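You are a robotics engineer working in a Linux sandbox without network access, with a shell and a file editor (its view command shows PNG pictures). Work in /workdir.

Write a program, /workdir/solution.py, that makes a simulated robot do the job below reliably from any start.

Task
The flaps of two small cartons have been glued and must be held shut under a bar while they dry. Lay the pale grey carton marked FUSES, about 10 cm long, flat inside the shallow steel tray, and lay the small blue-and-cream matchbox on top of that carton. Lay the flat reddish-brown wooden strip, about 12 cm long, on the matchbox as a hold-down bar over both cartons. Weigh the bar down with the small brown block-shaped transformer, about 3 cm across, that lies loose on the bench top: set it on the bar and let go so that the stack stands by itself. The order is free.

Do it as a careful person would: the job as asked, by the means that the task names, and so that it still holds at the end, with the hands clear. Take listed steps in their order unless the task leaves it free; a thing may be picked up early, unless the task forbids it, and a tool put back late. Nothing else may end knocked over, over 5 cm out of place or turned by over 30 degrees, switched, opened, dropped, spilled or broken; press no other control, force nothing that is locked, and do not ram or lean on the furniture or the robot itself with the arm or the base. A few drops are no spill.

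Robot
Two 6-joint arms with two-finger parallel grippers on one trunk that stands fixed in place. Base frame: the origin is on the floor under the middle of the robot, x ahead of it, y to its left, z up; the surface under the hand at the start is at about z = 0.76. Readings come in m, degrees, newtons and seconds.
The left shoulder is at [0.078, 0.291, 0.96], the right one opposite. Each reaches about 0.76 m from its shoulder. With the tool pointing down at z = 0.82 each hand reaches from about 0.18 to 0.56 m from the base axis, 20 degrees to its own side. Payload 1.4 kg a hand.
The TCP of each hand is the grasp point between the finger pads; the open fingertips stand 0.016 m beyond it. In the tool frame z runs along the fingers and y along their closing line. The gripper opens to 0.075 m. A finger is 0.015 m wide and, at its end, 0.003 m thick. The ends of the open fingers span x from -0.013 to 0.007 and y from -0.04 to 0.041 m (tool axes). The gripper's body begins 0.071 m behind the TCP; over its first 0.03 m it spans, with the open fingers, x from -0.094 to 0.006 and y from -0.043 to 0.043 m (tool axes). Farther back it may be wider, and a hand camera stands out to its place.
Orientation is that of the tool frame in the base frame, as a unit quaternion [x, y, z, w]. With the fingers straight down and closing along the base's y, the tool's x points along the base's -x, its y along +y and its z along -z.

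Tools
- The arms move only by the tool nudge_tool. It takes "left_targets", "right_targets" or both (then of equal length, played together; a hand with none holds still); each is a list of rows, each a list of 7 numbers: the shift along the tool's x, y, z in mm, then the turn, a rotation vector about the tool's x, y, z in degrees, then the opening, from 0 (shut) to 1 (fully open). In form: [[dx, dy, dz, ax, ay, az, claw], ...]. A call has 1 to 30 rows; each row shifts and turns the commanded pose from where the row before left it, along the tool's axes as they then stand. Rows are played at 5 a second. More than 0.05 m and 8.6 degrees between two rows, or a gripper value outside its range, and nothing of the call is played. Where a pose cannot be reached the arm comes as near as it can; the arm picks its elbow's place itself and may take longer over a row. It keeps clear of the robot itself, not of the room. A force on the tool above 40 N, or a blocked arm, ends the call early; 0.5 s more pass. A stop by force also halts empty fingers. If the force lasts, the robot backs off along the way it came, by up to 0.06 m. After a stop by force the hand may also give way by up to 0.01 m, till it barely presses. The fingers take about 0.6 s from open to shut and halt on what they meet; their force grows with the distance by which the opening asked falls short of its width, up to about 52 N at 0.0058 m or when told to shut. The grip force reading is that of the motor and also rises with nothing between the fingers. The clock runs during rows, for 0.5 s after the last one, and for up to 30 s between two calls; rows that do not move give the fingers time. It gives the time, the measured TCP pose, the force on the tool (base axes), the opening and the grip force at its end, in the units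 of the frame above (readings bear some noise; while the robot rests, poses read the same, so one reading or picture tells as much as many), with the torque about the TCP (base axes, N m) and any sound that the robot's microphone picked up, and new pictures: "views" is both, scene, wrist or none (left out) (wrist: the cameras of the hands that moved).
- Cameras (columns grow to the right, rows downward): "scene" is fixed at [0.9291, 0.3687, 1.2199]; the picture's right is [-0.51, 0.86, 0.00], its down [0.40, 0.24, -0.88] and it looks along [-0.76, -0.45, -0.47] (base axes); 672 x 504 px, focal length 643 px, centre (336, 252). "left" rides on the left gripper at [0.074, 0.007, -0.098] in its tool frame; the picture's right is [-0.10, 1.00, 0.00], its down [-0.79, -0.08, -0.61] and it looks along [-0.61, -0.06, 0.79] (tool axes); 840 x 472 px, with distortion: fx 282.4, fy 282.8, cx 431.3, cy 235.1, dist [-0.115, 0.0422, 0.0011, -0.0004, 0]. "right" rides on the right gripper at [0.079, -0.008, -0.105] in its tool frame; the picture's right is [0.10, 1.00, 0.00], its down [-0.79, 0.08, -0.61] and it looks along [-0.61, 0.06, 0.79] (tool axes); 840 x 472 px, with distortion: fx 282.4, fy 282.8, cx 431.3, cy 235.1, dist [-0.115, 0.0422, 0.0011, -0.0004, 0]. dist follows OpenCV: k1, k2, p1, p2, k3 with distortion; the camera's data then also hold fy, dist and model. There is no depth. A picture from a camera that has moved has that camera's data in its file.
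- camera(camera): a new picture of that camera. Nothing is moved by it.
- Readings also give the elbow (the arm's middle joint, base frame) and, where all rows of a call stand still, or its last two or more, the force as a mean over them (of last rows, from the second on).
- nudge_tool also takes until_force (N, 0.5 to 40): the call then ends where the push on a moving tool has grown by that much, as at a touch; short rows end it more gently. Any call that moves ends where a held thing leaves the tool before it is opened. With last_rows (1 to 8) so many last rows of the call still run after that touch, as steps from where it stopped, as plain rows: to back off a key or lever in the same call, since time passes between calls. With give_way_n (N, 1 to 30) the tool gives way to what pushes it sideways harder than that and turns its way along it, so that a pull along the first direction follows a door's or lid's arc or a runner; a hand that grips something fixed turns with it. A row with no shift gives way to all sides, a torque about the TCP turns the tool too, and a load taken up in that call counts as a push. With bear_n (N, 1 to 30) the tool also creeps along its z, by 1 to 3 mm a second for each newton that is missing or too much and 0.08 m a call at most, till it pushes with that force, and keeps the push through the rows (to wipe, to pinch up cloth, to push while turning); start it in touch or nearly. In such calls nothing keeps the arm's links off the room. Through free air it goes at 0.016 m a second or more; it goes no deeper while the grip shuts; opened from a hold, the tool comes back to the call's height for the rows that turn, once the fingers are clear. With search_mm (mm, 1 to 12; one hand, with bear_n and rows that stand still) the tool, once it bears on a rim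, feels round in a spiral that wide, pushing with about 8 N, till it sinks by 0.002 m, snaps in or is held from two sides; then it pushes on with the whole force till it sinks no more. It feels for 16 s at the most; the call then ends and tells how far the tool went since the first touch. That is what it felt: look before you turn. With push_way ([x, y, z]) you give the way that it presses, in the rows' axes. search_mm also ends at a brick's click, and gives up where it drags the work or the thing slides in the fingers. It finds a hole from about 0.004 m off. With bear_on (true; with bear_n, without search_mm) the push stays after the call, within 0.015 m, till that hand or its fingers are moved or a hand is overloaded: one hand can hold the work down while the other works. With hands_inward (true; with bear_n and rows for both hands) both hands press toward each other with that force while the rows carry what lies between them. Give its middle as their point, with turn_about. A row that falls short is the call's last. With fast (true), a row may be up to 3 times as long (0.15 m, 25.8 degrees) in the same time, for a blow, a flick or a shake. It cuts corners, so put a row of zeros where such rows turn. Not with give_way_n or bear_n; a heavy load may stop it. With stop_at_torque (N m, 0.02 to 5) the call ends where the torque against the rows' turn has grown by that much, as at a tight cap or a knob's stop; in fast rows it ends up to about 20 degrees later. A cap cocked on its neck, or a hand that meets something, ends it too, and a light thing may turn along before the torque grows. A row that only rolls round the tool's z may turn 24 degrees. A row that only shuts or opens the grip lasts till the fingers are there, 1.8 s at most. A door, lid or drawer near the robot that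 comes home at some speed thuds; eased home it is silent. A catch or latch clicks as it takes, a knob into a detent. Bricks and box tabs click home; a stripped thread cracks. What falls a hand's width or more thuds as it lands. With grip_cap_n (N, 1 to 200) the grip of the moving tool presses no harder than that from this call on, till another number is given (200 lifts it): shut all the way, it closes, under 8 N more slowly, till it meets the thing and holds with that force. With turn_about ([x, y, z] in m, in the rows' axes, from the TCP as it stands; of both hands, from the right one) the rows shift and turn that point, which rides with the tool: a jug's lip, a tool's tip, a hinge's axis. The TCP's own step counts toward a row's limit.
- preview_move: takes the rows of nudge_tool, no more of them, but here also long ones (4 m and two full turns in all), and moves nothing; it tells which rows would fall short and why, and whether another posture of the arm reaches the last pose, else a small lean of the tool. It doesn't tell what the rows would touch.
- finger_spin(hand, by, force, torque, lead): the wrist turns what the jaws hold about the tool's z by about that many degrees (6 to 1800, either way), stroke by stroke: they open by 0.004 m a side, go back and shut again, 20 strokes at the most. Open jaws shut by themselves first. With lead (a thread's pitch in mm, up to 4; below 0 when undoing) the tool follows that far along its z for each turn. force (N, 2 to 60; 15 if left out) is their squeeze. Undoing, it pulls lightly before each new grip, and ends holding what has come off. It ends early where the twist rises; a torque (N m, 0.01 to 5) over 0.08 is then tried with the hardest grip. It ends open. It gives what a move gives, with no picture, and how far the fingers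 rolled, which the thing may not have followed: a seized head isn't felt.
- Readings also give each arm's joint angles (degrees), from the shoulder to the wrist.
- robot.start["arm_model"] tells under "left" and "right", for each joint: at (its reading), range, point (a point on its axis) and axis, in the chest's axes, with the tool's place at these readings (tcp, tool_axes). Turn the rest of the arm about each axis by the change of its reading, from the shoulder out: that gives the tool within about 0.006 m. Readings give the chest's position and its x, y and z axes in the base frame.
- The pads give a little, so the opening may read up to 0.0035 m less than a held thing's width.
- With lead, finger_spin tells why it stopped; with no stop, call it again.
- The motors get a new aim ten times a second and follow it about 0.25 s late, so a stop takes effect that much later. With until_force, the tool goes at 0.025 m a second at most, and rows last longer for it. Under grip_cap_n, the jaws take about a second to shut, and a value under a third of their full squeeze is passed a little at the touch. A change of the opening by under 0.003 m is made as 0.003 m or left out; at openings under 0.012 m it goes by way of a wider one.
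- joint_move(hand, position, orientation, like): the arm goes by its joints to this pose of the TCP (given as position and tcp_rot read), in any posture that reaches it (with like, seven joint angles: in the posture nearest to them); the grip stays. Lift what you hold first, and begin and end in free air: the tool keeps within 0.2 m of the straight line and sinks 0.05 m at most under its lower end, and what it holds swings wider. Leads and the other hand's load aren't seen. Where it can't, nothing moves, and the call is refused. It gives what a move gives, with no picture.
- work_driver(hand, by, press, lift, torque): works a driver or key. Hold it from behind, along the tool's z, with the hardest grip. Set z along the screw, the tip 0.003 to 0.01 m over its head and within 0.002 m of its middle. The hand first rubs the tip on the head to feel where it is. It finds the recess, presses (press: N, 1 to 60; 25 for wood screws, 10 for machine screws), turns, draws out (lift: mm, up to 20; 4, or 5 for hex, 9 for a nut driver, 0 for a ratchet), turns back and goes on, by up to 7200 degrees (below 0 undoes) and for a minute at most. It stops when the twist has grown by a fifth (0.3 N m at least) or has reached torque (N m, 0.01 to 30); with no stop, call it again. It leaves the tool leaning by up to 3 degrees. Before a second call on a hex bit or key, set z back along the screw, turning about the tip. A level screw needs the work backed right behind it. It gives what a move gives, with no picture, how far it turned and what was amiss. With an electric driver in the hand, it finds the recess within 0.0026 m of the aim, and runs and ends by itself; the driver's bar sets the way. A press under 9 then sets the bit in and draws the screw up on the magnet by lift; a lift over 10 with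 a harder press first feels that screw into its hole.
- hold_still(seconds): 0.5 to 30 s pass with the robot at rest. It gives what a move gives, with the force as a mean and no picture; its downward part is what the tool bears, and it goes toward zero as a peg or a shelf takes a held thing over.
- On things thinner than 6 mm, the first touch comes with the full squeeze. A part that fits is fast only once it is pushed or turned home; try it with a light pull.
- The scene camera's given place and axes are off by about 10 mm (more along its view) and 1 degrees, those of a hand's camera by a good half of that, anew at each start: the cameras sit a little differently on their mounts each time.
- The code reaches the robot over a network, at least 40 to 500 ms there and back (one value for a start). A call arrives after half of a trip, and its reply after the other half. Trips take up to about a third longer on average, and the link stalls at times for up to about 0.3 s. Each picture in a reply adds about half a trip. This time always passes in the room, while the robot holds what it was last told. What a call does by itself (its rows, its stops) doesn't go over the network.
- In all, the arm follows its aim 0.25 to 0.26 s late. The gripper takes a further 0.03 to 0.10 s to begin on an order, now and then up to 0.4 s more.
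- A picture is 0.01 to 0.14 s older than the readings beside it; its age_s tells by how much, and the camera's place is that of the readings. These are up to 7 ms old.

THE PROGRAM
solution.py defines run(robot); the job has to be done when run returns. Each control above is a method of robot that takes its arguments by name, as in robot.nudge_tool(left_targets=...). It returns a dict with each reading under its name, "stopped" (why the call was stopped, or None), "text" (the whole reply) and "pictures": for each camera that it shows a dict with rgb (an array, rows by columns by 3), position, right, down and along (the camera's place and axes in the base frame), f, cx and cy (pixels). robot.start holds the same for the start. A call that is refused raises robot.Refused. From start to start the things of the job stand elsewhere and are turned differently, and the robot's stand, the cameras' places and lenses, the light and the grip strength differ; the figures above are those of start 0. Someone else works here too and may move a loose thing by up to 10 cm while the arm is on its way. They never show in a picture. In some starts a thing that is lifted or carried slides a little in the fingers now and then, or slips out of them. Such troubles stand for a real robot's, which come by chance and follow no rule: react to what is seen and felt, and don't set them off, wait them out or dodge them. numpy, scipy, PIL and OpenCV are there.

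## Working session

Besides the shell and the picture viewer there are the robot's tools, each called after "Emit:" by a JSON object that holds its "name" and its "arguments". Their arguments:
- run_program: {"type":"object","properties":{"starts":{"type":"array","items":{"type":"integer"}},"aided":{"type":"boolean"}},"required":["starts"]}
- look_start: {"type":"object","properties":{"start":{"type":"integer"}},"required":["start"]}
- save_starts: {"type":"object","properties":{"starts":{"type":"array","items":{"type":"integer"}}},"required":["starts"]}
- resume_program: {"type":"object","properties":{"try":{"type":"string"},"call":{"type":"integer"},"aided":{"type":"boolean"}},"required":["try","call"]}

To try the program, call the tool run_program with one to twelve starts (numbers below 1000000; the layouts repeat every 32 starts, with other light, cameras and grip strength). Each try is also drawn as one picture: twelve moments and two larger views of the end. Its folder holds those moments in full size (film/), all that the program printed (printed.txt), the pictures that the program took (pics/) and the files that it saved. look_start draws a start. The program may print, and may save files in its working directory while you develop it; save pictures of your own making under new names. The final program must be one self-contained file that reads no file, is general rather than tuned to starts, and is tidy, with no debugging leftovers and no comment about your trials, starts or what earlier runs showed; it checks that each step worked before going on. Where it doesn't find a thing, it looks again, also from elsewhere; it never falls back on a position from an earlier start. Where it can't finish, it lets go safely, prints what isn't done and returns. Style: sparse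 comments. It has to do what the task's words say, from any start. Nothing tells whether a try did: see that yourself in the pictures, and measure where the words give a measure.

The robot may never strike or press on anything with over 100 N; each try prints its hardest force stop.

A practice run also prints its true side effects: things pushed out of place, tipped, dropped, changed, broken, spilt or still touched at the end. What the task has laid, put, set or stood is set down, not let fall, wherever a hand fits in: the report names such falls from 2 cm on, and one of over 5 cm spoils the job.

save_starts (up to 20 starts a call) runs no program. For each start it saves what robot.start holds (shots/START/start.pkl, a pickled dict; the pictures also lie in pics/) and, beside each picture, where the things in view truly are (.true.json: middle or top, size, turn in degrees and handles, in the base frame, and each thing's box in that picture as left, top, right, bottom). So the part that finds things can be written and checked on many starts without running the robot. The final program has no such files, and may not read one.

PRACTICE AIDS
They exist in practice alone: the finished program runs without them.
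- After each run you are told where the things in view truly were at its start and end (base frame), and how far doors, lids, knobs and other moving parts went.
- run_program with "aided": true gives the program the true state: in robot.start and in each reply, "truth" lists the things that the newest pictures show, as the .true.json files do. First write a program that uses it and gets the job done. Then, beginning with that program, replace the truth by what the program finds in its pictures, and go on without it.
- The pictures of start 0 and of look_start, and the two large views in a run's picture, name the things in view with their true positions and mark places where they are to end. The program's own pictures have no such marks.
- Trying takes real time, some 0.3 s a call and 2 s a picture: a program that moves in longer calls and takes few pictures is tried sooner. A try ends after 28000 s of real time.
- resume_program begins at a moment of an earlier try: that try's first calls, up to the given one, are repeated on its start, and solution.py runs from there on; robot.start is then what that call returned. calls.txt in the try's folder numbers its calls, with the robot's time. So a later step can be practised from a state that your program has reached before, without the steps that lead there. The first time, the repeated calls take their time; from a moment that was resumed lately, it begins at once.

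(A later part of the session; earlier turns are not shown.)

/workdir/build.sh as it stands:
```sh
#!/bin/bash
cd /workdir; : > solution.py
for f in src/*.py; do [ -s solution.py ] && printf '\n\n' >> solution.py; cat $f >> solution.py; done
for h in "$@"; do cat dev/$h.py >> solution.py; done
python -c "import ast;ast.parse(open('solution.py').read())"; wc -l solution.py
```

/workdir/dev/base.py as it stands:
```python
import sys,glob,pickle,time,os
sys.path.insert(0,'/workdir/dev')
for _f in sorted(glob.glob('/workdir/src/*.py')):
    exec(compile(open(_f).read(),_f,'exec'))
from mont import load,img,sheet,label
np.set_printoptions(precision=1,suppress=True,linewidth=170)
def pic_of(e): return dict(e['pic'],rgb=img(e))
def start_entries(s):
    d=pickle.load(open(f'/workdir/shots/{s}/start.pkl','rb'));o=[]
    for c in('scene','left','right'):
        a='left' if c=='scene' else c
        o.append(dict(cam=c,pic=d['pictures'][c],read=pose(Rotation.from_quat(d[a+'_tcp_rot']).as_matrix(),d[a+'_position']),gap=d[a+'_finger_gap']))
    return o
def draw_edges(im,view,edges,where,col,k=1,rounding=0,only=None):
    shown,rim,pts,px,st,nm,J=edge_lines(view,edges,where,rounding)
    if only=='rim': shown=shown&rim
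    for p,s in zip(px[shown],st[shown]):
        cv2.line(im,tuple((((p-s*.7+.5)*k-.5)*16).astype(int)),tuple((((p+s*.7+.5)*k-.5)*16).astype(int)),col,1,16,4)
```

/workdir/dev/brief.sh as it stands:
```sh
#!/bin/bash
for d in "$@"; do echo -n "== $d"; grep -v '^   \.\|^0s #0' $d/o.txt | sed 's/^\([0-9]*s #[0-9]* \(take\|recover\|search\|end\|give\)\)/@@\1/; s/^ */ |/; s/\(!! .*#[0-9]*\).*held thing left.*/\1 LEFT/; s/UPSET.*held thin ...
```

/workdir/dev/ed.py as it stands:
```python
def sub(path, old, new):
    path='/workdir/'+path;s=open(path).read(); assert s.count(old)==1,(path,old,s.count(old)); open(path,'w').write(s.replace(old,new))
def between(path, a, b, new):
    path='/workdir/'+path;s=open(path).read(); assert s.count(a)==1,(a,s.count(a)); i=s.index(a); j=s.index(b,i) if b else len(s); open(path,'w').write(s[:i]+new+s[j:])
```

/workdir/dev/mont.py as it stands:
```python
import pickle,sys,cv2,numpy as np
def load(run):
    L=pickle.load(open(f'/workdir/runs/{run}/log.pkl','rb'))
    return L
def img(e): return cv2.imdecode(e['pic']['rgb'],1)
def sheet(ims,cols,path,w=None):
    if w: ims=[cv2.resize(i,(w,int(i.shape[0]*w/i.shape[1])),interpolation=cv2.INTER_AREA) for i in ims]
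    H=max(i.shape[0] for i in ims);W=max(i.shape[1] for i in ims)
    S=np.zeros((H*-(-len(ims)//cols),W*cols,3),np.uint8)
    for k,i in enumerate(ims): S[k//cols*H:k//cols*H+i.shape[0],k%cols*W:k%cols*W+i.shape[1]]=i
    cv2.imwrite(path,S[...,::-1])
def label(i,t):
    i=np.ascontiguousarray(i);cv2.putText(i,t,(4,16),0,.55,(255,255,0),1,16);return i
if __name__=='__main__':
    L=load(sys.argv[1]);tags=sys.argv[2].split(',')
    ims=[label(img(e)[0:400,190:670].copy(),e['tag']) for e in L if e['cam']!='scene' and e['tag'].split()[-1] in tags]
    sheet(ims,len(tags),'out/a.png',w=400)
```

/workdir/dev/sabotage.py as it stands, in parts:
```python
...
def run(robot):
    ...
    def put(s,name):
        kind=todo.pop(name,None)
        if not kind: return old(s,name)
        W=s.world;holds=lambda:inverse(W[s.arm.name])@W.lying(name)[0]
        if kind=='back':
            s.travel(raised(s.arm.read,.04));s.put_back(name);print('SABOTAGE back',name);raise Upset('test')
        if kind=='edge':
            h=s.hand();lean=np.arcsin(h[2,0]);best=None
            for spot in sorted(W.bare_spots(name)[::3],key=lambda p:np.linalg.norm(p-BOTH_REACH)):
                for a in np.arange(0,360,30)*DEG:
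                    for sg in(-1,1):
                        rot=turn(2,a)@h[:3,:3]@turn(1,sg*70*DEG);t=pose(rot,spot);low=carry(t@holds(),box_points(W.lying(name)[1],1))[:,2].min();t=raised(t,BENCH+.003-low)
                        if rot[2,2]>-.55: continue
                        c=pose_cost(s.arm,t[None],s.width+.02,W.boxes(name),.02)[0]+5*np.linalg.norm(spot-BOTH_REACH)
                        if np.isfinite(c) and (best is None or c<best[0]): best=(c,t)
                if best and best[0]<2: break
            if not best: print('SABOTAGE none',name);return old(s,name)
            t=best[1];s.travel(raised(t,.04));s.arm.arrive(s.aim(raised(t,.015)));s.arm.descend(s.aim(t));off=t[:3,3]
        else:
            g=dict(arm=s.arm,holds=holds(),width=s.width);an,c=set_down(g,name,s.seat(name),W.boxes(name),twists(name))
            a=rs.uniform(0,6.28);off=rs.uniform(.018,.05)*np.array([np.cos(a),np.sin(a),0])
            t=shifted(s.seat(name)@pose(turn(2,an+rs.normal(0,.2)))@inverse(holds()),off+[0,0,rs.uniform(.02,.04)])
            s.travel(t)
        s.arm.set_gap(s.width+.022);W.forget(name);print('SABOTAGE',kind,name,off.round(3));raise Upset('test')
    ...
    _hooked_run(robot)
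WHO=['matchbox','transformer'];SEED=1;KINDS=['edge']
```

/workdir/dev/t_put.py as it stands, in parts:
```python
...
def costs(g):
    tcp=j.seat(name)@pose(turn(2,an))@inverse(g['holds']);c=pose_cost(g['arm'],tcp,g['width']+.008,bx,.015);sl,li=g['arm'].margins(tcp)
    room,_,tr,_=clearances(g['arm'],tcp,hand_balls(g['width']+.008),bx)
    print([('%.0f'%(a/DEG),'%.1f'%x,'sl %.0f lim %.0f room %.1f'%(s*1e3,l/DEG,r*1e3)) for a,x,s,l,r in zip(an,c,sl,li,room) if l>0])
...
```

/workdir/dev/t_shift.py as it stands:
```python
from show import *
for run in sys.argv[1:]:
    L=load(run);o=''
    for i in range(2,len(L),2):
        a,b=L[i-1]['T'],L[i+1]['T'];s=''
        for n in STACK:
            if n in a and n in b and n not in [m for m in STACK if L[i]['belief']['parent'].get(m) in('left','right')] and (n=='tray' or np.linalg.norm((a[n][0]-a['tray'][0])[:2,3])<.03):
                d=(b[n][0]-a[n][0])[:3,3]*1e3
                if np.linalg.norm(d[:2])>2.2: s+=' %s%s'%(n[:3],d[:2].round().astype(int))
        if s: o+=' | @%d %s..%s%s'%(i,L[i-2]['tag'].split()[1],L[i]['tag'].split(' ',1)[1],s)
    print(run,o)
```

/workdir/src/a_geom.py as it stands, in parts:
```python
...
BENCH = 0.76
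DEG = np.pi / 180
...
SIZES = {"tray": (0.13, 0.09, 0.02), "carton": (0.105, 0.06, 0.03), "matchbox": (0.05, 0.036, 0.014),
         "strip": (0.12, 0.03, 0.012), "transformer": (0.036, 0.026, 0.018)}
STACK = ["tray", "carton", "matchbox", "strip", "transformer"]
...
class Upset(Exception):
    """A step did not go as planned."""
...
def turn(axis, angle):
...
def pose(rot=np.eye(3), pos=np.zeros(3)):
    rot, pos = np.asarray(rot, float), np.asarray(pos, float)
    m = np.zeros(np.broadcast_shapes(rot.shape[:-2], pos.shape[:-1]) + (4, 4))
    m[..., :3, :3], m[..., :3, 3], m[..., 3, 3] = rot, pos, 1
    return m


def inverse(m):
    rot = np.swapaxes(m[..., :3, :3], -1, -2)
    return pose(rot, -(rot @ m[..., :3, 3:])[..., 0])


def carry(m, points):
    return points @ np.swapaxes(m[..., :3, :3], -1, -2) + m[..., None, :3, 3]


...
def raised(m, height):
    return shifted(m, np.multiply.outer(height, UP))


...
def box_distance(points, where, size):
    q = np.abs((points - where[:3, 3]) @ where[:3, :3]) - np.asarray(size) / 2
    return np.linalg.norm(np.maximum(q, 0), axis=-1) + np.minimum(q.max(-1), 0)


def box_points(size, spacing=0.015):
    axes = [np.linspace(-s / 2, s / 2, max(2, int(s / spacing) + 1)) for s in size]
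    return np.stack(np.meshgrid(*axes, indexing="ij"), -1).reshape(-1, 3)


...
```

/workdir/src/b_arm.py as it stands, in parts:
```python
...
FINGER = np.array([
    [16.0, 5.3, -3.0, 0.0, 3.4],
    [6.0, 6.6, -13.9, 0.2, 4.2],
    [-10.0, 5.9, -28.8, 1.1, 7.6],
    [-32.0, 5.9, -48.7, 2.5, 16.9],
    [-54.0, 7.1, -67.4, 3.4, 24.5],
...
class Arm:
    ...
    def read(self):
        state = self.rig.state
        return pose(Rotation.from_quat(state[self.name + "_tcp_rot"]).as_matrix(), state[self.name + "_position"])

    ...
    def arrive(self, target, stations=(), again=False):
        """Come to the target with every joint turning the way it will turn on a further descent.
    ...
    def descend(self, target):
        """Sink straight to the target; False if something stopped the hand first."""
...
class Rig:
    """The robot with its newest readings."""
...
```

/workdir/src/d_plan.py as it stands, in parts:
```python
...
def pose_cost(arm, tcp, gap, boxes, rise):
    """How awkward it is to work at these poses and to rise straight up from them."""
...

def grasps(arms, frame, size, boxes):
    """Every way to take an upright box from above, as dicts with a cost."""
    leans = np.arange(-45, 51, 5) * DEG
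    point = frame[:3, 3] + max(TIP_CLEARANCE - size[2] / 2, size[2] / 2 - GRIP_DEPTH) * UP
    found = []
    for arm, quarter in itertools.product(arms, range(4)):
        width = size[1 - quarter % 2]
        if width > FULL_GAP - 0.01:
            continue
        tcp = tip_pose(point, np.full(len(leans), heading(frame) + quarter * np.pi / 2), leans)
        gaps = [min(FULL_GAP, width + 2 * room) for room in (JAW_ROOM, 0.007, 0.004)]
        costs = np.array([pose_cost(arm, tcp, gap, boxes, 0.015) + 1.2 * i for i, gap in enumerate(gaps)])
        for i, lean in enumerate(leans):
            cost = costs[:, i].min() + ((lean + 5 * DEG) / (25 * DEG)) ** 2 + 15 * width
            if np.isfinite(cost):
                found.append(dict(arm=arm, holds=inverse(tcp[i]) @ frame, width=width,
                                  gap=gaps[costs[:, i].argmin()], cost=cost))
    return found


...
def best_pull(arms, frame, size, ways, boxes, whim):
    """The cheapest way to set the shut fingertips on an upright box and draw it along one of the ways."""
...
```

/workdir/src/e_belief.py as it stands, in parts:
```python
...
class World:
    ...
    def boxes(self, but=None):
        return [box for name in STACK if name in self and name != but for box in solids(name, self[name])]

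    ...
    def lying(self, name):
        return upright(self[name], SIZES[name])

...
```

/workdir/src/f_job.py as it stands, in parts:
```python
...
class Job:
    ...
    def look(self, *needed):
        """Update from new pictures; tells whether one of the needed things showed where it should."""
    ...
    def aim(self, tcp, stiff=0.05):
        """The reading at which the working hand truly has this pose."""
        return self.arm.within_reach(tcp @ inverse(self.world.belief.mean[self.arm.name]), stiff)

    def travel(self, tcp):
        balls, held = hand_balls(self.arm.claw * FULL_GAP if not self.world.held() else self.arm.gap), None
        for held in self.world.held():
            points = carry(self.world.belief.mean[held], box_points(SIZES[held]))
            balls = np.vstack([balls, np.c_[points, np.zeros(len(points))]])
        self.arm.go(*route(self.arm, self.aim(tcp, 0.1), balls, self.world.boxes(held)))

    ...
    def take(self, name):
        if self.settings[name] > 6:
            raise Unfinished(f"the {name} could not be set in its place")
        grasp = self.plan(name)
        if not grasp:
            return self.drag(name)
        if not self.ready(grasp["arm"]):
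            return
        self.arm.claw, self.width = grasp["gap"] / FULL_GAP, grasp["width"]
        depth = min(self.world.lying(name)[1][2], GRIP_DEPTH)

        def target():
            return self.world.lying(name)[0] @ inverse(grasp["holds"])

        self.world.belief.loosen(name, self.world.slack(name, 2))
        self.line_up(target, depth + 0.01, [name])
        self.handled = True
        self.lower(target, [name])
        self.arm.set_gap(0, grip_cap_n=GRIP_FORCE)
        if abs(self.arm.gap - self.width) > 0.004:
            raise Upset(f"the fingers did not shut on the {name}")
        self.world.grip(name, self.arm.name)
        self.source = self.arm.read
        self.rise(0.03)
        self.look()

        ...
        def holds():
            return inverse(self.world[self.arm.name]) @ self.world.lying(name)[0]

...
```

```bash
cd /workdir/dev; PYTHONPATH=. python - <<'EOF'
from ed import *
sub('src/d_plan.py','''def grasps(arms, frame, size, boxes):
''','''def free_sweep(tcp, points):
    """Per TCP pose: how far to either side the path of the shutting jaws is free of these points."""
    x, y, z = np.moveaxis(carry(inverse(tcp), points), -1, 0)
    front, back = (np.interp(-z, -FINGER[:, 0], FINGER[:, i]) for i in (1, 2))
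    swept = (z < FINGER[0, 0] + 0.001) & (x < front + 0.0015) & (x > back - 0.0015)
    return np.where(swept, np.abs(y), 1).min(-1, initial=1)


def grasps(arms, frame, size, boxes):
''')
sub('src/d_plan.py','''    found = []
    for arm, quarter''','''    others = np.concatenate([np.zeros((0, 3))] + [carry(box, box_points(extent, 0.003)) for box, extent in boxes])
    others = others[np.linalg.norm(others - point, axis=1) < 0.08]
    found = []
    for arm, quarter''')
sub('src/d_plan.py','''        for i, lean in enumerate(leans):
            cost = costs''','''        costs[np.array(gaps)[:, None] / 2 + 0.005 > free_sweep(tcp, others)] = np.inf
        for i, lean in enumerate(leans):
            cost = costs''')
sub('src/f_job.py','''        if abs(self.arm.gap - self.width) > 0.004:
            raise Upset(f"the fingers did not shut on the {name}")
''','''        level = self.world.lying(name)[0][2, 2] > np.cos(4 * DEG)
        if not -0.004 < self.arm.gap - self.width < (0.0004 if level else 0.004):
            raise Upset(f"the fingers did not shut on the {name} alone")
''')
sub('dev/sabotage.py',"""        if kind=='edge':
""","""        if kind=='near':
            size=W.lying(name)[1];want=rs.uniform(.001,.012)
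            for _ in range(20000):
                sp=pose(turn(2,rs.uniform(0,6.28)),[*(W['tray'][:2,3]+rs.uniform(-.14,.14,2)),BENCH+size[2]/2]);pts=carry(sp,box_points(size,.005))
                if abs(box_distance(pts,W['tray'],(.13,.09,.2)).min()-want)>.001 or min(box_distance(pts,*b).min() for b in W.boxes(name))<.001 or sp[1,3]<-.12 and sp[0,3]>.43: continue
                t=raised(sp,.018)@inverse(holds())
                if pose_cost(s.arm,t[None],s.width+.02,W.boxes(name),.02)[0]<7: break
            s.travel(raised(t,.04));s.arm.arrive(s.aim(raised(t,.012)));s.look();s.arm.descend(s.aim(t));off=np.array([want*1e3,*sp[:2,3]*1e3])
        elif kind=='edge':
""")
sub('dev/sabotage.py',"WHO=['matchbox','transformer'];SEED=1;KINDS=['edge']","WHO=['strip','transformer'];SEED=1;KINDS=['near']")
EOF
cd ..; ./build.sh hook sabotage
```

```text
1804 solution.py
```

Emit:
{"name": "run_program", "arguments": {"starts": [139,140,141,142,143,144,145,146], "aided": true}}

```text
start 139: the program ran to its end; ended at 505 s after 318 calls; force stops 0; side effects: none; picture: runs/026_start139/film.png
truly, at the start (base frame, m): fuse box middle [0.371, -0.248, 0.775], turned 122.0 degrees; parts tray middle [0.544, 0.006, 0.77], turned -120.0 degrees; matchbox middle [0.395, -0.042, 0.767], turned 86.0 degrees; wooden offcut middle [0.494, 0.181, 0.766], turned -91.0 degrees; small transformer middle [0.594, 0.099, 0.769], turned 45.0 degrees; AA battery middle [0.521, -0.186, 0.767], turned 130.0 degrees; AA battery middle [0.542, -0.164, 0.767], turned 138.0 degrees; dusting brush middle [0.57, -0.335, 0.766], turned 115.0 degrees; sprung battery contact middle [0.649, -0.143, 0.785], slid to -0.0 (shut 0.0, open 0.004); battery checker middle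 [0.643, -0.177, 0.775], turned -143.0 degrees; anode lead middle [0.493, -0.522, 0.897]; opened television middle [0.458, -0.611, 0.926], turned 78.0 degrees; solder reel middle [0.714, -0.331, 0.773], turned 5.0 degrees; TV main board middle [0.537, -0.528, 0.807], turned 78.0 degrees
truly, at the end (base frame, m): fuse box middle [0.543, 0.009, 0.779], turned 150.0 degrees; parts tray middle [0.543, 0.007, 0.77], turned -120.0 degrees; matchbox middle [0.542, 0.011, 0.801], turned 150.0 degrees; wooden offcut middle [0.539, 0.008, 0.814], turned 60.0 degrees; small transformer middle [0.539, 0.01, 0.829], turned 151.0 degrees
truly, parts that move: sprung battery contact slides from 0 (shut) to 4 (open) mm: -0 at the start, -0 to -0 on the way, -0 at the end; tester switch turns from -10 (shut) to 10 (open) degrees: -10 at the start, -10 to -10 on the way, -10 at the end; black test button slides from 0 (shut) to 1 (open) mm: -0 at the start, -0 to -0 on the way, -0 at the end
SABOTAGE near strip [  3.1 526.1 104.5]
Trying again: test
SABOTAGE near transformer [ 11.2 456.   17.7]
Trying again: test
Done: the carton, matchbox, strip and transformer stand stacked in the tray.

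start 140: the program ran to its end; ended at 541 s after 314 calls; force stops 0; side effects: none; picture: runs/026_start140/film.png
truly, at the start (base frame, m): fuse box middle [0.267, -0.061, 0.775], turned -146.0 degrees; parts tray middle [0.482, -0.086, 0.77], turned 40.0 degrees; matchbox middle [0.327, -0.003, 0.767], turned 70.0 degrees; wooden offcut middle [0.439, 0.067, 0.766], turned 45.0 degrees; small transformer middle [0.594, 0.099, 0.769], turned 45.0 degrees; AA battery middle [0.521, -0.186, 0.767], turned 130.0 degrees; AA battery middle [0.542, -0.164, 0.767], turned 138.0 degrees; dusting brush middle [0.57, -0.335, 0.766], turned 115.0 degrees; black test button middle [0.636, -0.209, 0.78], slid to -0.0 (shut 0.0, open 0.001); sprung battery contact middle [0.649, -0.143, 0.785], slid to -0.0 (shut 0.0, open 0.004); battery checker middle [0.643, -0.177, 0.775], turned -143.0 degrees; anode lead middle [0.493, -0.522, 0.897]; opened television middle [0.458, -0.611, 0.926], turned 78.0 degrees
truly, at the end (base frame, m): fuse box middle [0.483, -0.086, 0.779], turned -51.0 degrees; parts tray middle [0.482, -0.086, 0.77], turned 40.0 degrees; matchbox middle [0.485, -0.086, 0.801], turned 130.0 degrees; wooden offcut middle [0.486, -0.086, 0.814], turned 40.0 degrees; small transformer middle [0.485, -0.084, 0.829], turned 40.0 degrees
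truly, parts that move: black test button slides from 0 (shut) to 1 (open) mm: -0 at the start, -0 to -0 on the way, -0 at the end; sprung battery contact slides from 0 (shut) to 4 (open) mm: -0 at the start, -0 to -0 on the way, -0 at the end; tester switch turns from -10 (shut) to 10 (open) degrees: -10 at the start, -10 to -10 on the way, -10 at the end; mains switch turns from -10 (shut) to 10 (open) degrees: 10 at the start, 10 to 10 on the way, 10 at the end
Trying again: things have moved since the step was planned
SABOTAGE near strip [  5.7 432.   15.2]
Trying again: test
SABOTAGE near transformer [ 10.1 497.4  23.7]
Trying again: test
Done: the carton, matchbox, strip and transformer stand stacked in the tray.

start 141: the program ran to its end; ended at 437 s after 295 calls; force stops 0; side effects: none; picture: runs/026_start141/film.png
truly, at the start (base frame, m): fuse box middle [0.34, -0.189, 0.775], turned 21.0 degrees; parts tray middle [0.585, -0.092, 0.77], turned -48.0 degrees; matchbox middle [0.226, -0.129, 0.767], turned -10.0 degrees; wooden offcut middle [0.375, -0.027, 0.766], turned -125.0 degrees; small transformer middle [0.594, 0.028, 0.769], turned 45.0 degrees; AA battery middle [0.521, -0.256, 0.767], turned 130.0 degrees; AA battery middle [0.542, -0.235, 0.767], turned 138.0 degrees; dusting brush middle [0.57, -0.406, 0.766], turned 115.0 degrees; sprung battery contact middle [0.649, -0.213, 0.785], slid to -0.0 (shut 0.0, open 0.004); black test button middle [0.636, -0.279, 0.78], slid to -0.0 (shut 0.0, open 0.001); battery checker middle [0.643, -0.248, 0.775], turned -143.0 degrees; anode lead middle [0.493, -0.592, 0.897]; solder reel middle [0.714, -0.402, 0.773], turned 5.0 degrees
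truly, at the end (base frame, m): fuse box middle [0.587, -0.093, 0.779], turned 43.0 degrees; parts tray middle [0.585, -0.092, 0.77], turned -48.0 degrees; matchbox middle [0.588, -0.091, 0.801], turned -93.0 degrees; wooden offcut middle [0.581, -0.094, 0.814], turned 167.0 degrees; small transformer middle [0.579, -0.094, 0.829], turned -13.0 degrees
truly, parts that move: sprung battery contact slides from 0 (shut) to 4 (open) mm: -0 at the start, -0 to -0 on the way, -0 at the end; black test button slides from 0 (shut) to 1 (open) mm: -0 at the start, -0 to -0 on the way, -0 at the end; tester switch turns from -10 (shut) to 10 (open) degrees: -10 at the start, -10 to -10 on the way, -10 at the end
SABOTAGE near strip [  5.2 521.4   2.2]
Trying again: test
SABOTAGE near transformer [   3.8  511.1 -110.4]
Trying again: test
Done: the carton, matchbox, strip and transformer stand stacked in the tray.

start 142: the program ran to its end; ended at 167 s after 106 calls; force stops 0; side effects: none; picture: runs/026_start142/film.png
truly, at the start (base frame, m): fuse box middle [0.365, -0.18, 0.775], turned -15.0 degrees; parts tray middle [0.533, 0.003, 0.77], turned -90.0 degrees; matchbox middle [0.229, -0.033, 0.767], turned 17.0 degrees; wooden offcut middle [0.356, 0.043, 0.766], turned 40.0 degrees; small transformer middle [0.559, 0.134, 0.769], turned 45.0 degrees; AA battery middle [0.486, -0.15, 0.767], turned 130.0 degrees; AA battery middle [0.507, -0.129, 0.767], turned 138.0 degrees; dusting brush middle [0.535, -0.3, 0.766], turned 115.0 degrees; black test button middle [0.601, -0.173, 0.78], slid to -0.0 (shut 0.0, open 0.001); sprung battery contact middle [0.614, -0.107, 0.785], slid to -0.0 (shut 0.0, open 0.004); battery checker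 middle [0.608, -0.142, 0.775], turned -143.0 degrees; anode lead middle [0.458, -0.486, 0.897]; solder reel middle [0.679, -0.296, 0.773], turned 5.0 degrees; opened television middle [0.423, -0.576, 0.926], turned 78.0 degrees; yoke harness middle [0.446, -0.541, 0.867]; TV main board middle [0.501, -0.493, 0.807], turned 78.0 degrees
truly, at the end (base frame, m): fuse box middle [0.532, 0.003, 0.779], turned -179.0 degrees; parts tray middle [0.533, 0.003, 0.77], turned -90.0 degrees; matchbox middle [0.158, -0.081, 0.767], turned 27.0 degrees; wooden offcut middle [0.356, 0.043, 0.766], turned 40.0 degrees; small transformer middle [0.559, 0.134, 0.769], turned 45.0 degrees
truly, parts that move: black test button slides from 0 (shut) to 1 (open) mm: -0 at the start, -0 to -0 on the way, -0 at the end; sprung battery contact slides from 0 (shut) to 4 (open) mm: -0 at the start, -0 to -0 on the way, -0 at the end; tester switch turns from -10 (shut) to 10 (open) degrees: -10 at the start, -10 to -10 on the way, -10 at the end
Trying again: the right arm stopped: stopped in row 5 (right hand): the held thing left the tool; the commanded pose is now the measured one
Trying again: things have moved since the step was planned
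Not done: the matchbox is out of reach. Not stacked: matchbox, strip, transformer.

start 143: the program ran to its end; ended at 574 s after 351 calls; force stops 0; side effects: none; picture: runs/026_start143/film.png
truly, at the start (base frame, m): fuse box middle [0.37, -0.114, 0.775], turned 174.0 degrees; parts tray middle [0.508, 0.042, 0.77], turned 146.0 degrees; matchbox middle [0.349, 0.011, 0.767], turned -34.0 degrees; wooden offcut middle [0.395, 0.131, 0.766], turned 93.0 degrees; small transformer middle [0.559, 0.134, 0.769], turned 45.0 degrees; AA battery middle [0.486, -0.15, 0.767], turned 130.0 degrees; AA battery middle [0.507, -0.129, 0.767], turned 138.0 degrees; dusting brush middle [0.535, -0.3, 0.766], turned 115.0 degrees; battery checker middle [0.608, -0.142, 0.775], turned -143.0 degrees
truly, at the end (base frame, m): fuse box middle [0.519, 0.039, 0.779], turned -122.0 degrees; parts tray middle [0.517, 0.038, 0.77], turned 148.0 degrees; matchbox middle [0.519, 0.04, 0.801], turned 59.0 degrees; wooden offcut middle [0.518, 0.04, 0.814], turned 148.0 degrees; small transformer middle [0.518, 0.041, 0.829], turned -32.0 degrees
truly, parts that move: black test button slides from 0 (shut) to 1 (open) mm: -0 at the start, -0 to -0 on the way, -0 at the end; sprung battery contact slides from 0 (shut) to 4 (open) mm: -0 at the start, -0 to -0 on the way, -0 at the end; tester switch turns from -10 (shut) to 10 (open) degrees: -10 at the start, -10 to -10 on the way, -10 at the end
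SABOTAGE near strip [  7.9 435.5 -49.9]
Trying again: test
SABOTAGE near transformer [  1.3 432.9  82.1]
Trying again: test
Trying again: the hand did not come down where it should
Done: the carton, matchbox, strip and transformer stand stacked in the tray.

start 144: the program ran to its end; ended at 493 s after 324 calls; force stops 0; side effects: none; picture: runs/026_start144/film.png
truly, at the start (base frame, m): fuse box middle [0.324, -0.208, 0.775], turned -11.0 degrees; parts tray middle [0.529, -0.088, 0.77], turned -18.0 degrees; matchbox middle [0.298, 0.02, 0.767], turned 142.0 degrees; wooden offcut middle [0.397, 0.068, 0.766], turned 58.0 degrees; small transformer middle [0.559, 0.064, 0.769], turned 45.0 degrees; AA battery middle [0.486, -0.221, 0.767], turned 130.0 degrees; AA battery middle [0.507, -0.2, 0.767], turned 138.0 degrees; dusting brush middle [0.535, -0.371, 0.766], turned 115.0 degrees; sprung battery contact middle [0.614, -0.178, 0.785], slid to -0.0 (shut 0.0, open 0.004); black test button middle [0.601, -0.244, 0.78], slid to -0.0 (shut 0.0, open 0.001); battery checker middle [0.608, -0.212, 0.775], turned -143.0 degrees; anode lead middle [0.458, -0.557, 0.897]
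truly, at the end (base frame, m): fuse box middle [0.532, -0.086, 0.779], turned 73.0 degrees; parts tray middle [0.53, -0.087, 0.77], turned -18.0 degrees; matchbox middle [0.529, -0.087, 0.801], turned 73.0 degrees; wooden offcut middle [0.528, -0.087, 0.814], turned -17.0 degrees; small transformer middle [0.529, -0.087, 0.829], turned 73.0 degrees
truly, parts that move: sprung battery contact slides from 0 (shut) to 4 (open) mm: -0 at the start, -0 to -0 on the way, -0 at the end; black test button slides from 0 (shut) to 1 (open) mm: -0 at the start, -0 to -0 on the way, -0 at the end; tester switch turns from -10 (shut) to 10 (open) degrees: -10 at the start, -10 to -10 on the way, -10 at the end
SABOTAGE near strip [  2.  465.7  -7.3]
Trying again: test
SABOTAGE near transformer [  7.7 498.8  -0.4]
Trying again: test
Done: the carton, matchbox, strip and transformer stand stacked in the tray.

start 145: the program ran to its end; ended at 477 s after 313 calls; force stops 0; side effects: none; picture: runs/026_start145/film.png
truly, at the start (base frame, m): fuse box middle [0.226, -0.155, 0.775], turned -66.0 degrees; parts tray middle [0.42, -0.026, 0.77], turned -128.0 degrees; matchbox middle [0.267, -0.038, 0.767], turned 74.0 degrees; wooden offcut middle [0.385, 0.119, 0.766], turned -168.0 degrees; small transformer middle [0.559, 0.134, 0.769], turned 45.0 degrees; AA battery middle [0.486, -0.15, 0.767], turned 130.0 degrees; AA battery middle [0.507, -0.129, 0.767], turned 138.0 degrees; dusting brush middle [0.535, -0.3, 0.766], turned 115.0 degrees; black test button middle [0.601, -0.173, 0.78], slid to -0.0 (shut 0.0, open 0.001); battery checker middle [0.608, -0.142, 0.775], turned -143.0 degrees; sprung battery contact middle [0.614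, -0.107, 0.785], slid to -0.0 (shut 0.0, open 0.004); anode lead middle [0.458, -0.486, 0.897]; opened television middle [0.423, -0.576, 0.926], turned 78.0 degrees; solder reel middle [0.679, -0.296, 0.773], turned 5.0 degrees; yoke harness middle [0.446, -0.541, 0.867]; TV main board middle [0.501, -0.493, 0.807], turned 78.0 degrees
truly, at the end (base frame, m): fuse box middle [0.42, -0.024, 0.779], turned -38.0 degrees; parts tray middle [0.42, -0.025, 0.77], turned -128.0 degrees; matchbox middle [0.423, -0.025, 0.801], turned 143.0 degrees; wooden offcut middle [0.426, -0.026, 0.814], turned 52.0 degrees; small transformer middle [0.426, -0.028, 0.829], turned -38.0 degrees
truly, parts that move: black test button slides from 0 (shut) to 1 (open) mm: -0 at the start, -0 to -0 on the way, -0 at the end; sprung battery contact slides from 0 (shut) to 4 (open) mm: -0 at the start, -0 to -0 on the way, -0 at the end; tester switch turns from -10 (shut) to 10 (open) degrees: -10 at the start, -10 to -10 on the way, -10 at the end
Trying again: the left arm stopped: stopped in row 6 (left hand): the held thing left the tool; the commanded pose is now the measured one
SABOTAGE near strip [  5.8 448.9 106.8]
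Trying again: test
SABOTAGE near transformer [  6.7 354.5   8. ]
Trying again: test
Done: the carton, matchbox, strip and transformer stand stacked in the tray.

start 146: the program ran to its end; ended at 432 s after 275 calls; force stops 0; side effects: none; picture: runs/026_start146/film.png
truly, at the start (base frame, m): fuse box middle [0.293, -0.268, 0.775], turned 166.0 degrees; parts tray middle [0.498, -0.137, 0.77], turned 50.0 degrees; matchbox middle [0.344, -0.071, 0.767], turned 19.0 degrees; wooden offcut middle [0.518, 0.021, 0.766], turned -128.0 degrees; small transformer middle [0.629, 0.064, 0.769], turned 45.0 degrees; AA battery middle [0.556, -0.221, 0.767], turned 130.0 degrees; AA battery middle [0.577, -0.2, 0.767], turned 138.0 degrees; dusting brush middle [0.606, -0.371, 0.766], turned 115.0 degrees; opened television middle [0.493, -0.647, 0.926], turned 78.0 degrees; battery checker middle [0.679, -0.212, 0.775], turned -143.0 degrees; sprung battery contact middle [0.684, -0.178, 0.785], slid to -0.0 (shut 0.0, open 0.004)
truly, at the end (base frame, m): fuse box middle [0.497, -0.134, 0.779], turned 140.0 degrees; parts tray middle [0.498, -0.136, 0.77], turned 50.0 degrees; matchbox middle [0.497, -0.133, 0.801], turned -40.0 degrees; wooden offcut middle [0.495, -0.133, 0.814], turned -129.0 degrees; small transformer middle [0.493, -0.134, 0.829], turned 141.0 degrees
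truly, parts that move: sprung battery contact slides from 0 (shut) to 4 (open) mm: -0 at the start, -0 to -0 on the way, -0 at the end; black test button slides from 0 (shut) to 1 (open) mm: -0 at the start, -0 to -0 on the way, -0 at the end; tester switch turns from -10 (shut) to 10 (open) degrees: -10 at the start, -10 to -10 on the way, -10 at the end
SABOTAGE near strip [   3.5  387.3 -177.8]
Trying again: test
SABOTAGE near transformer [   1.1  414.8 -139.7]
Trying again: test
Done: the carton, matchbox, strip and transformer stand stacked in the tray.
```

```bash
cd /workdir; dev/brief.sh runs/026_start143 | cut -c1-420 | tail -6; tail -12 runs/026_start142/o.txt | cut -c1-200; cd dev; export OMP_NUM_THREADS=1 OPENBLAS_NUM_THREADS=1; cat show.py | head -30; python t_shift.py $(ls ../runs | grep "^0[12]" | awk -F_ '$1>=15') 2>&1 | grep -i "match\|cart" | awk 'NR<60' | cut -c1-150
```

```text
#207 recover  @76 |seek transformer True [433 84 769] up [-0.  0.  1.] on None best 1.79 1.79 1.78 1.76 true [436 88 769] 0
#216 take strip @80 |plan left lean -25 w 0.03 gap 0.052 cost 3.0 |low [0 1 0] |#237 put strip @88 |low [0 -2 1] rel [0 -2 14] true [-1 -1 14] |placed True rel [0 -1 13] true [-1 -1 13] twist -0
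#268 take transformer @100 |plan left lean -40 w 0.036 gap 0.050 cost 6.6 |UPSET #288 the hand did not come down where it should
#288 recover  @108
#293 take transformer @110 |plan left lean -30 w 0.036 gap 0.058 cost 3.1 |low [1 1 0] |#319 put transformer @120 |low [1 0 1] rel [1 1 16] true [0 1 16] |placed True rel [0 1 15] true [0 1 15] twist 89
#351 end
138s #93 take matchbox @34
   plan left lean -35 w 0.05 gap 0.072 cost 4.8
   . 35 s  tray+ 1.88/1.83 v0.4 carto+ 2.39/2.32 v0.7 strip+ 2.27/2.27 v1.0 trans+ 2.05/2.05 v1.0 match+ 0.33/0.31/1.77 v1.0
   . 34 l  match+ 1.83/1.82 v1.0
   UPSET 152s #99 things have moved since the step was planned
152s #99 recover  @36
   . 37 s  tray+ 1.96/1.89 v0.4 carto+ 2.40/2.39 v0.7 strip+ 2.27/2.27 v1.0 trans+ 2.06/2.06 v1.0 match+ 1.76/1.77 v1.0
   . 36 l  match+ 1.77/1.76 v1.0
157s #104 take matchbox @38
157s #104 drag matchbox @38
157s #104 give_up  @38
167s #106 end
# python show.py RUN i,j,k [zoom] : beliefs over pictures (red before, green after)
from base import *
def bel(d):
    b=Belief([]);b.__dict__.update(d);return b
SH={n:Shape(n) for n in STACK}
def render(e,k=2,w=420,h=300,before=True,focus=None,raw=False):
    im=img(e);v=View(pic_of(e));cam=e['cam']+' camera'
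    A=bel(e.get('after',e['belief']));B=bel(e['belief'])
    if focus is None and e['cam']!='scene': c=v.project(A.at(e['cam'],cam)[:3,3]+A.at(e['cam'],cam)[:3,2]*.02)
    else: c=v.project(A.at(focus or 'tray',cam)[:3,3])
    x0=int(np.clip(c[0]-w/2,0,im.shape[1]-w));y0=int(np.clip(c[1]-h/2,0,im.shape[0]-h))
    im=cv2.resize(im,None,fx=k,fy=k,interpolation=cv2.INTER_CUBIC)
    for b,col in ([(B,(255,60,60))] if before else [])+[(A,(0,255,0))]:
        for n in STACK:
            if n in b.mean and not raw and b.at(n,cam)[2,3]>.03: draw_edges(im,v,SH[n].fine,b.at(n,cam),col,k)
    return im[int(y0*k):int((y0+h)*k),int(x0*k):int((x0+w)*k)].copy()
if __name__=='__main__':
    L=load(sys.argv[1]);ids=[int(i) for i in sys.argv[2].split(',')];k=float(sys.argv[3]) if len(sys.argv)>3 else 2
    o=sys.argv[4] if len(sys.argv)>4 else ''
    w,h=int(640/k),int(480/k)
    sheet([label(render(L[i],k,w,h,before='b' in o,raw='r' in o,focus=sys.argv[5] if len(sys.argv)>5 else None),'%d %s'%(i,L[i]['tag'])) for i in ids],min(len(ids),2 if len(ids)<5 else 3),'/workdir/out/a.png')
018_start42  | @24 #56..#65 put carton tra[4 1] | @90 #235..#242 survey  car[1 6] mat[2 6] str[1 6]
```

```bash
cd /workdir/dev; export OMP_NUM_THREADS=1 OPENBLAS_NUM_THREADS=1; python show.py 026_start142 36,37 2 "" matchbox; python - <<'EOF'
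from show import *
import glob
# all mover displacements
for f in sorted(glob.glob('../runs/*/log.pkl')):
    run=f.split('/')[2]
    if int(run[:3])<15 or 'SABOTAGE' in open(f'../runs/{run}/printed.txt').read() and 0: continue
    try: L=pickle.load(open(f,'rb'))
    except Exception: continue
    for a,b in zip(L,L[1:]):
        for n in STACK[1:]:
            if n in a['T'] and n in b['T'] and 'take '+n in b['tag'] and a['belief']['parent'].get(n,0) is None and b['belief']['parent'].get(n,0) is None:
                p,q=a['T'][n][0],b['T'][n][0]
                if np.linalg.norm((p-q)[:2,3])>.03 and q[2,3]<.777: print(run[4:],n[:5],(p[:2,3]*1e3).round(),(q[:2,3]*1e3).round(),end=' | ')
EOF
```

```text
start10 trans [629.  64.] [591. 104.] | start15 trans [559. 134.] [512. 189.] | start18 match [344. -71.] [ 278. -124.] | start9 match [ 240. -110.] [ 174. -138.] | start32 strip [446. 150.] [392. 131.] | start37 strip [460.  76.] [413.  78.] | start9 carto [ 339. -152.] [ 398. -187.] | start18 strip [518.  21.] [509.  91.] | start44 carto [267. -61.] [ 246. -135.] | start72 match [303. -25.] [ 274. -117.] | start74 match [371. -23.] [ 334. -110.] | start79 strip [395. 131.] [353.  92.] | start100 carto [ 283. -149.] [ 258. -227.] | start102 match [390.  -4.] [324.   7.] | start81 carto [ 226. -155.] [ 256. -200.] | start83 strip [535. 118.] [479.  69.] | start98 match [361. -36.] [ 377. -105.] | start105 carto [ 339. -152.] [358. -96.] | start107 carto [ 371. -248.] [ 309. -260.] | start109 carto [ 340. -189.] [ 265. -248.] | start115 trans [665.  99.] [615. 115.] | start131 strip [451. 164.] [422. 115.] | start132 trans [594.  99.] [633.  63.] | start135 carto [ 388. -162.] [ 313. -219.] | start138 match [371. -23.] [321. -74.] | start140 carto [267. -61.] [ 256. -116.]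 | start142 match [229. -33.] [158. -81.] | 
```

View /workdir/out/a.png

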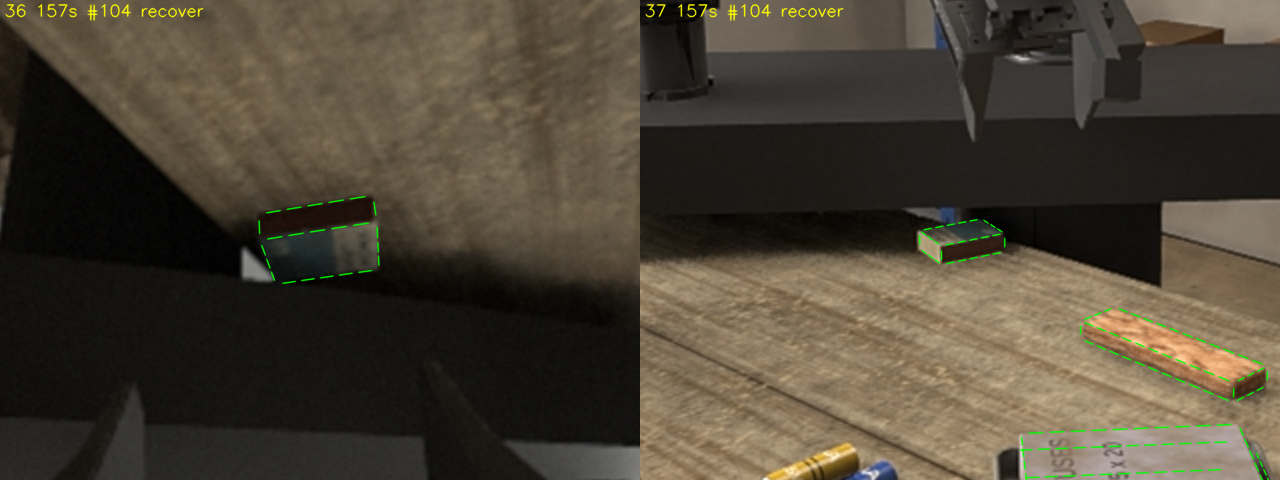

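```bash
cd /workdir/dev; export OMP_NUM_THREADS=1 OPENBLAS_NUM_THREADS=1; cat > t_plate.py <<'EOF'
from show import *
import time,types
st=pickle.load(open('../shots/0/start.pkl','rb'));rig=Rig(types.SimpleNamespace(start=st))
for n,xs,y in (('matchbox',(.135,.145,.155,.165,.175,.19),-.09),('carton',(.15,.165,.18,.195,.21,.23),-.17)):
    size=np.array(SIZES[n]);print(n)
    for x in xs:
        o='%.3f'%x;t0=time.time()
        for yaw in range(0,180,30):
            f=pose(turn(2,yaw*DEG),[x,y,BENCH+size[2]/2]);g=grasps(rig.arms,f,size,[]);c=min([a['cost'] for a in g],default=np.inf)
            ways=np.array([[.1,.02,0],[.09,-.03,0],[.07,.03,0]]);p=best_pull(rig.arms,f,size,ways,[],lambda:0)
            o+=' | g%4.1f'%c
            if p: t=f@inverse(p['holds']);o+=' p%4.1f %s%3.0f'%(p['cost'],p['arm'].name[0],np.arcsin(t[2,0])/DEG)
            else: o+=' p  -     '
        print(o,'%.1f'%((time.time()-t0)/6))
EOF
cat base.py | head -12; cd ..; ./build.sh; cd dev; python t_plate.py
```

```text
import sys,glob,pickle,time,os
sys.path.insert(0,'/workdir/dev')
for _f in sorted(glob.glob('/workdir/src/*.py')):
    exec(compile(open(_f).read(),_f,'exec'))
from mont import load,img,sheet,label
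np.set_printoptions(precision=1,suppress=True,linewidth=170)
def pic_of(e): return dict(e['pic'],rgb=img(e))
def start_entries(s):
    d=pickle.load(open(f'/workdir/shots/{s}/start.pkl','rb'));o=[]
    for c in('scene','left','right'):
        a='left' if c=='scene' else c
        o.append(dict(cam=c,pic=d['pictures'][c],read=pose(Rotation.from_quat(d[a+'_tcp_rot']).as_matrix(),d[a+'_position']),gap=d[a+'_finger_gap']))
1694 solution.py
matchbox
0.135 | g inf p  -      | g inf p  -      | g inf p  -      | g inf p  -      | g inf p  -      | g inf p  -      0.1
0.145 | g inf p  -      | g inf p  -      | g inf p  -      | g inf p  -      | g inf p  -      | g inf p  -      0.1
0.155 | g inf p  -      | g inf p  -      | g inf p  -      | g inf p  -      | g inf p  -      | g inf p  -      0.1
0.165 | g inf p 8.3 r 30 | g inf p 8.5 r 30 | g inf p11.2 r 30 | g inf p  -      | g inf p11.5 r 30 | g inf p 8.7 r 30 0.1
0.175 | g12.8 p 3.6 r 30 | g inf p 3.5 r 30 | g inf p 4.9 r 30 | g13.0 p 6.3 r 30 | g inf p 4.7 r 30 | g inf p 3.9 r 30 0.1
0.190 | g 4.0 p 1.9 r 30 | g 8.7 p 1.9 r 30 | g inf p 2.1 r 30 | g 4.3 p 2.3 r 30 | g16.2 p 2.3 r 30 | g 8.7 p 2.0 r 30 0.1
carton
0.150 | g inf p 2.8 r 30 | g inf p 2.6 r 30 | g inf p 7.3 r 30 | g inf p  -      | g inf p 8.7 r 30 | g inf p 3.0 r 30 0.0
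0.165 | g inf p 0.9 r 15 | g inf p 0.8 r 15 | g inf p 2.8 r 30 | g inf p 4.6 r 30 | g inf p 2.6 r 30 | g inf p 1.4 r 15 0.0
0.180 | g 9.9 p 0.4 r 15 | g inf p 0.4 r 15 | g inf p 1.0 r 15 | g inf p 1.8 r 15 | g inf p 1.1 r 15 | g inf p 0.7 r 15 0.0
0.195 | g 3.2 p 0.2 r  0 | g 9.7 p 0.2 r  0 | g inf p 0.4 r 15 | g inf p 0.5 r 15 | g inf p 0.5 r 15 | g 9.7 p 0.4 r 15 0.0
0.210 | g 1.9 p 0.2 r  0 | g 2.6 p 0.2 r  0 | g 8.1 p 0.2 r  0 | g inf p 0.3 r  0 | g12.2 p 0.3 r  0 | g 2.6 p 0.2 r  0 0.0
0.230 | g 1.3 p 0.1 r  0 | g 1.2 p 0.1 r  0 | g 2.3 p 0.1 r  0 | g10.0 p 0.2 r  0 | g 2.8 p 0.2 r  0 | g 1.2 p 0.1 r  0 0.0
```

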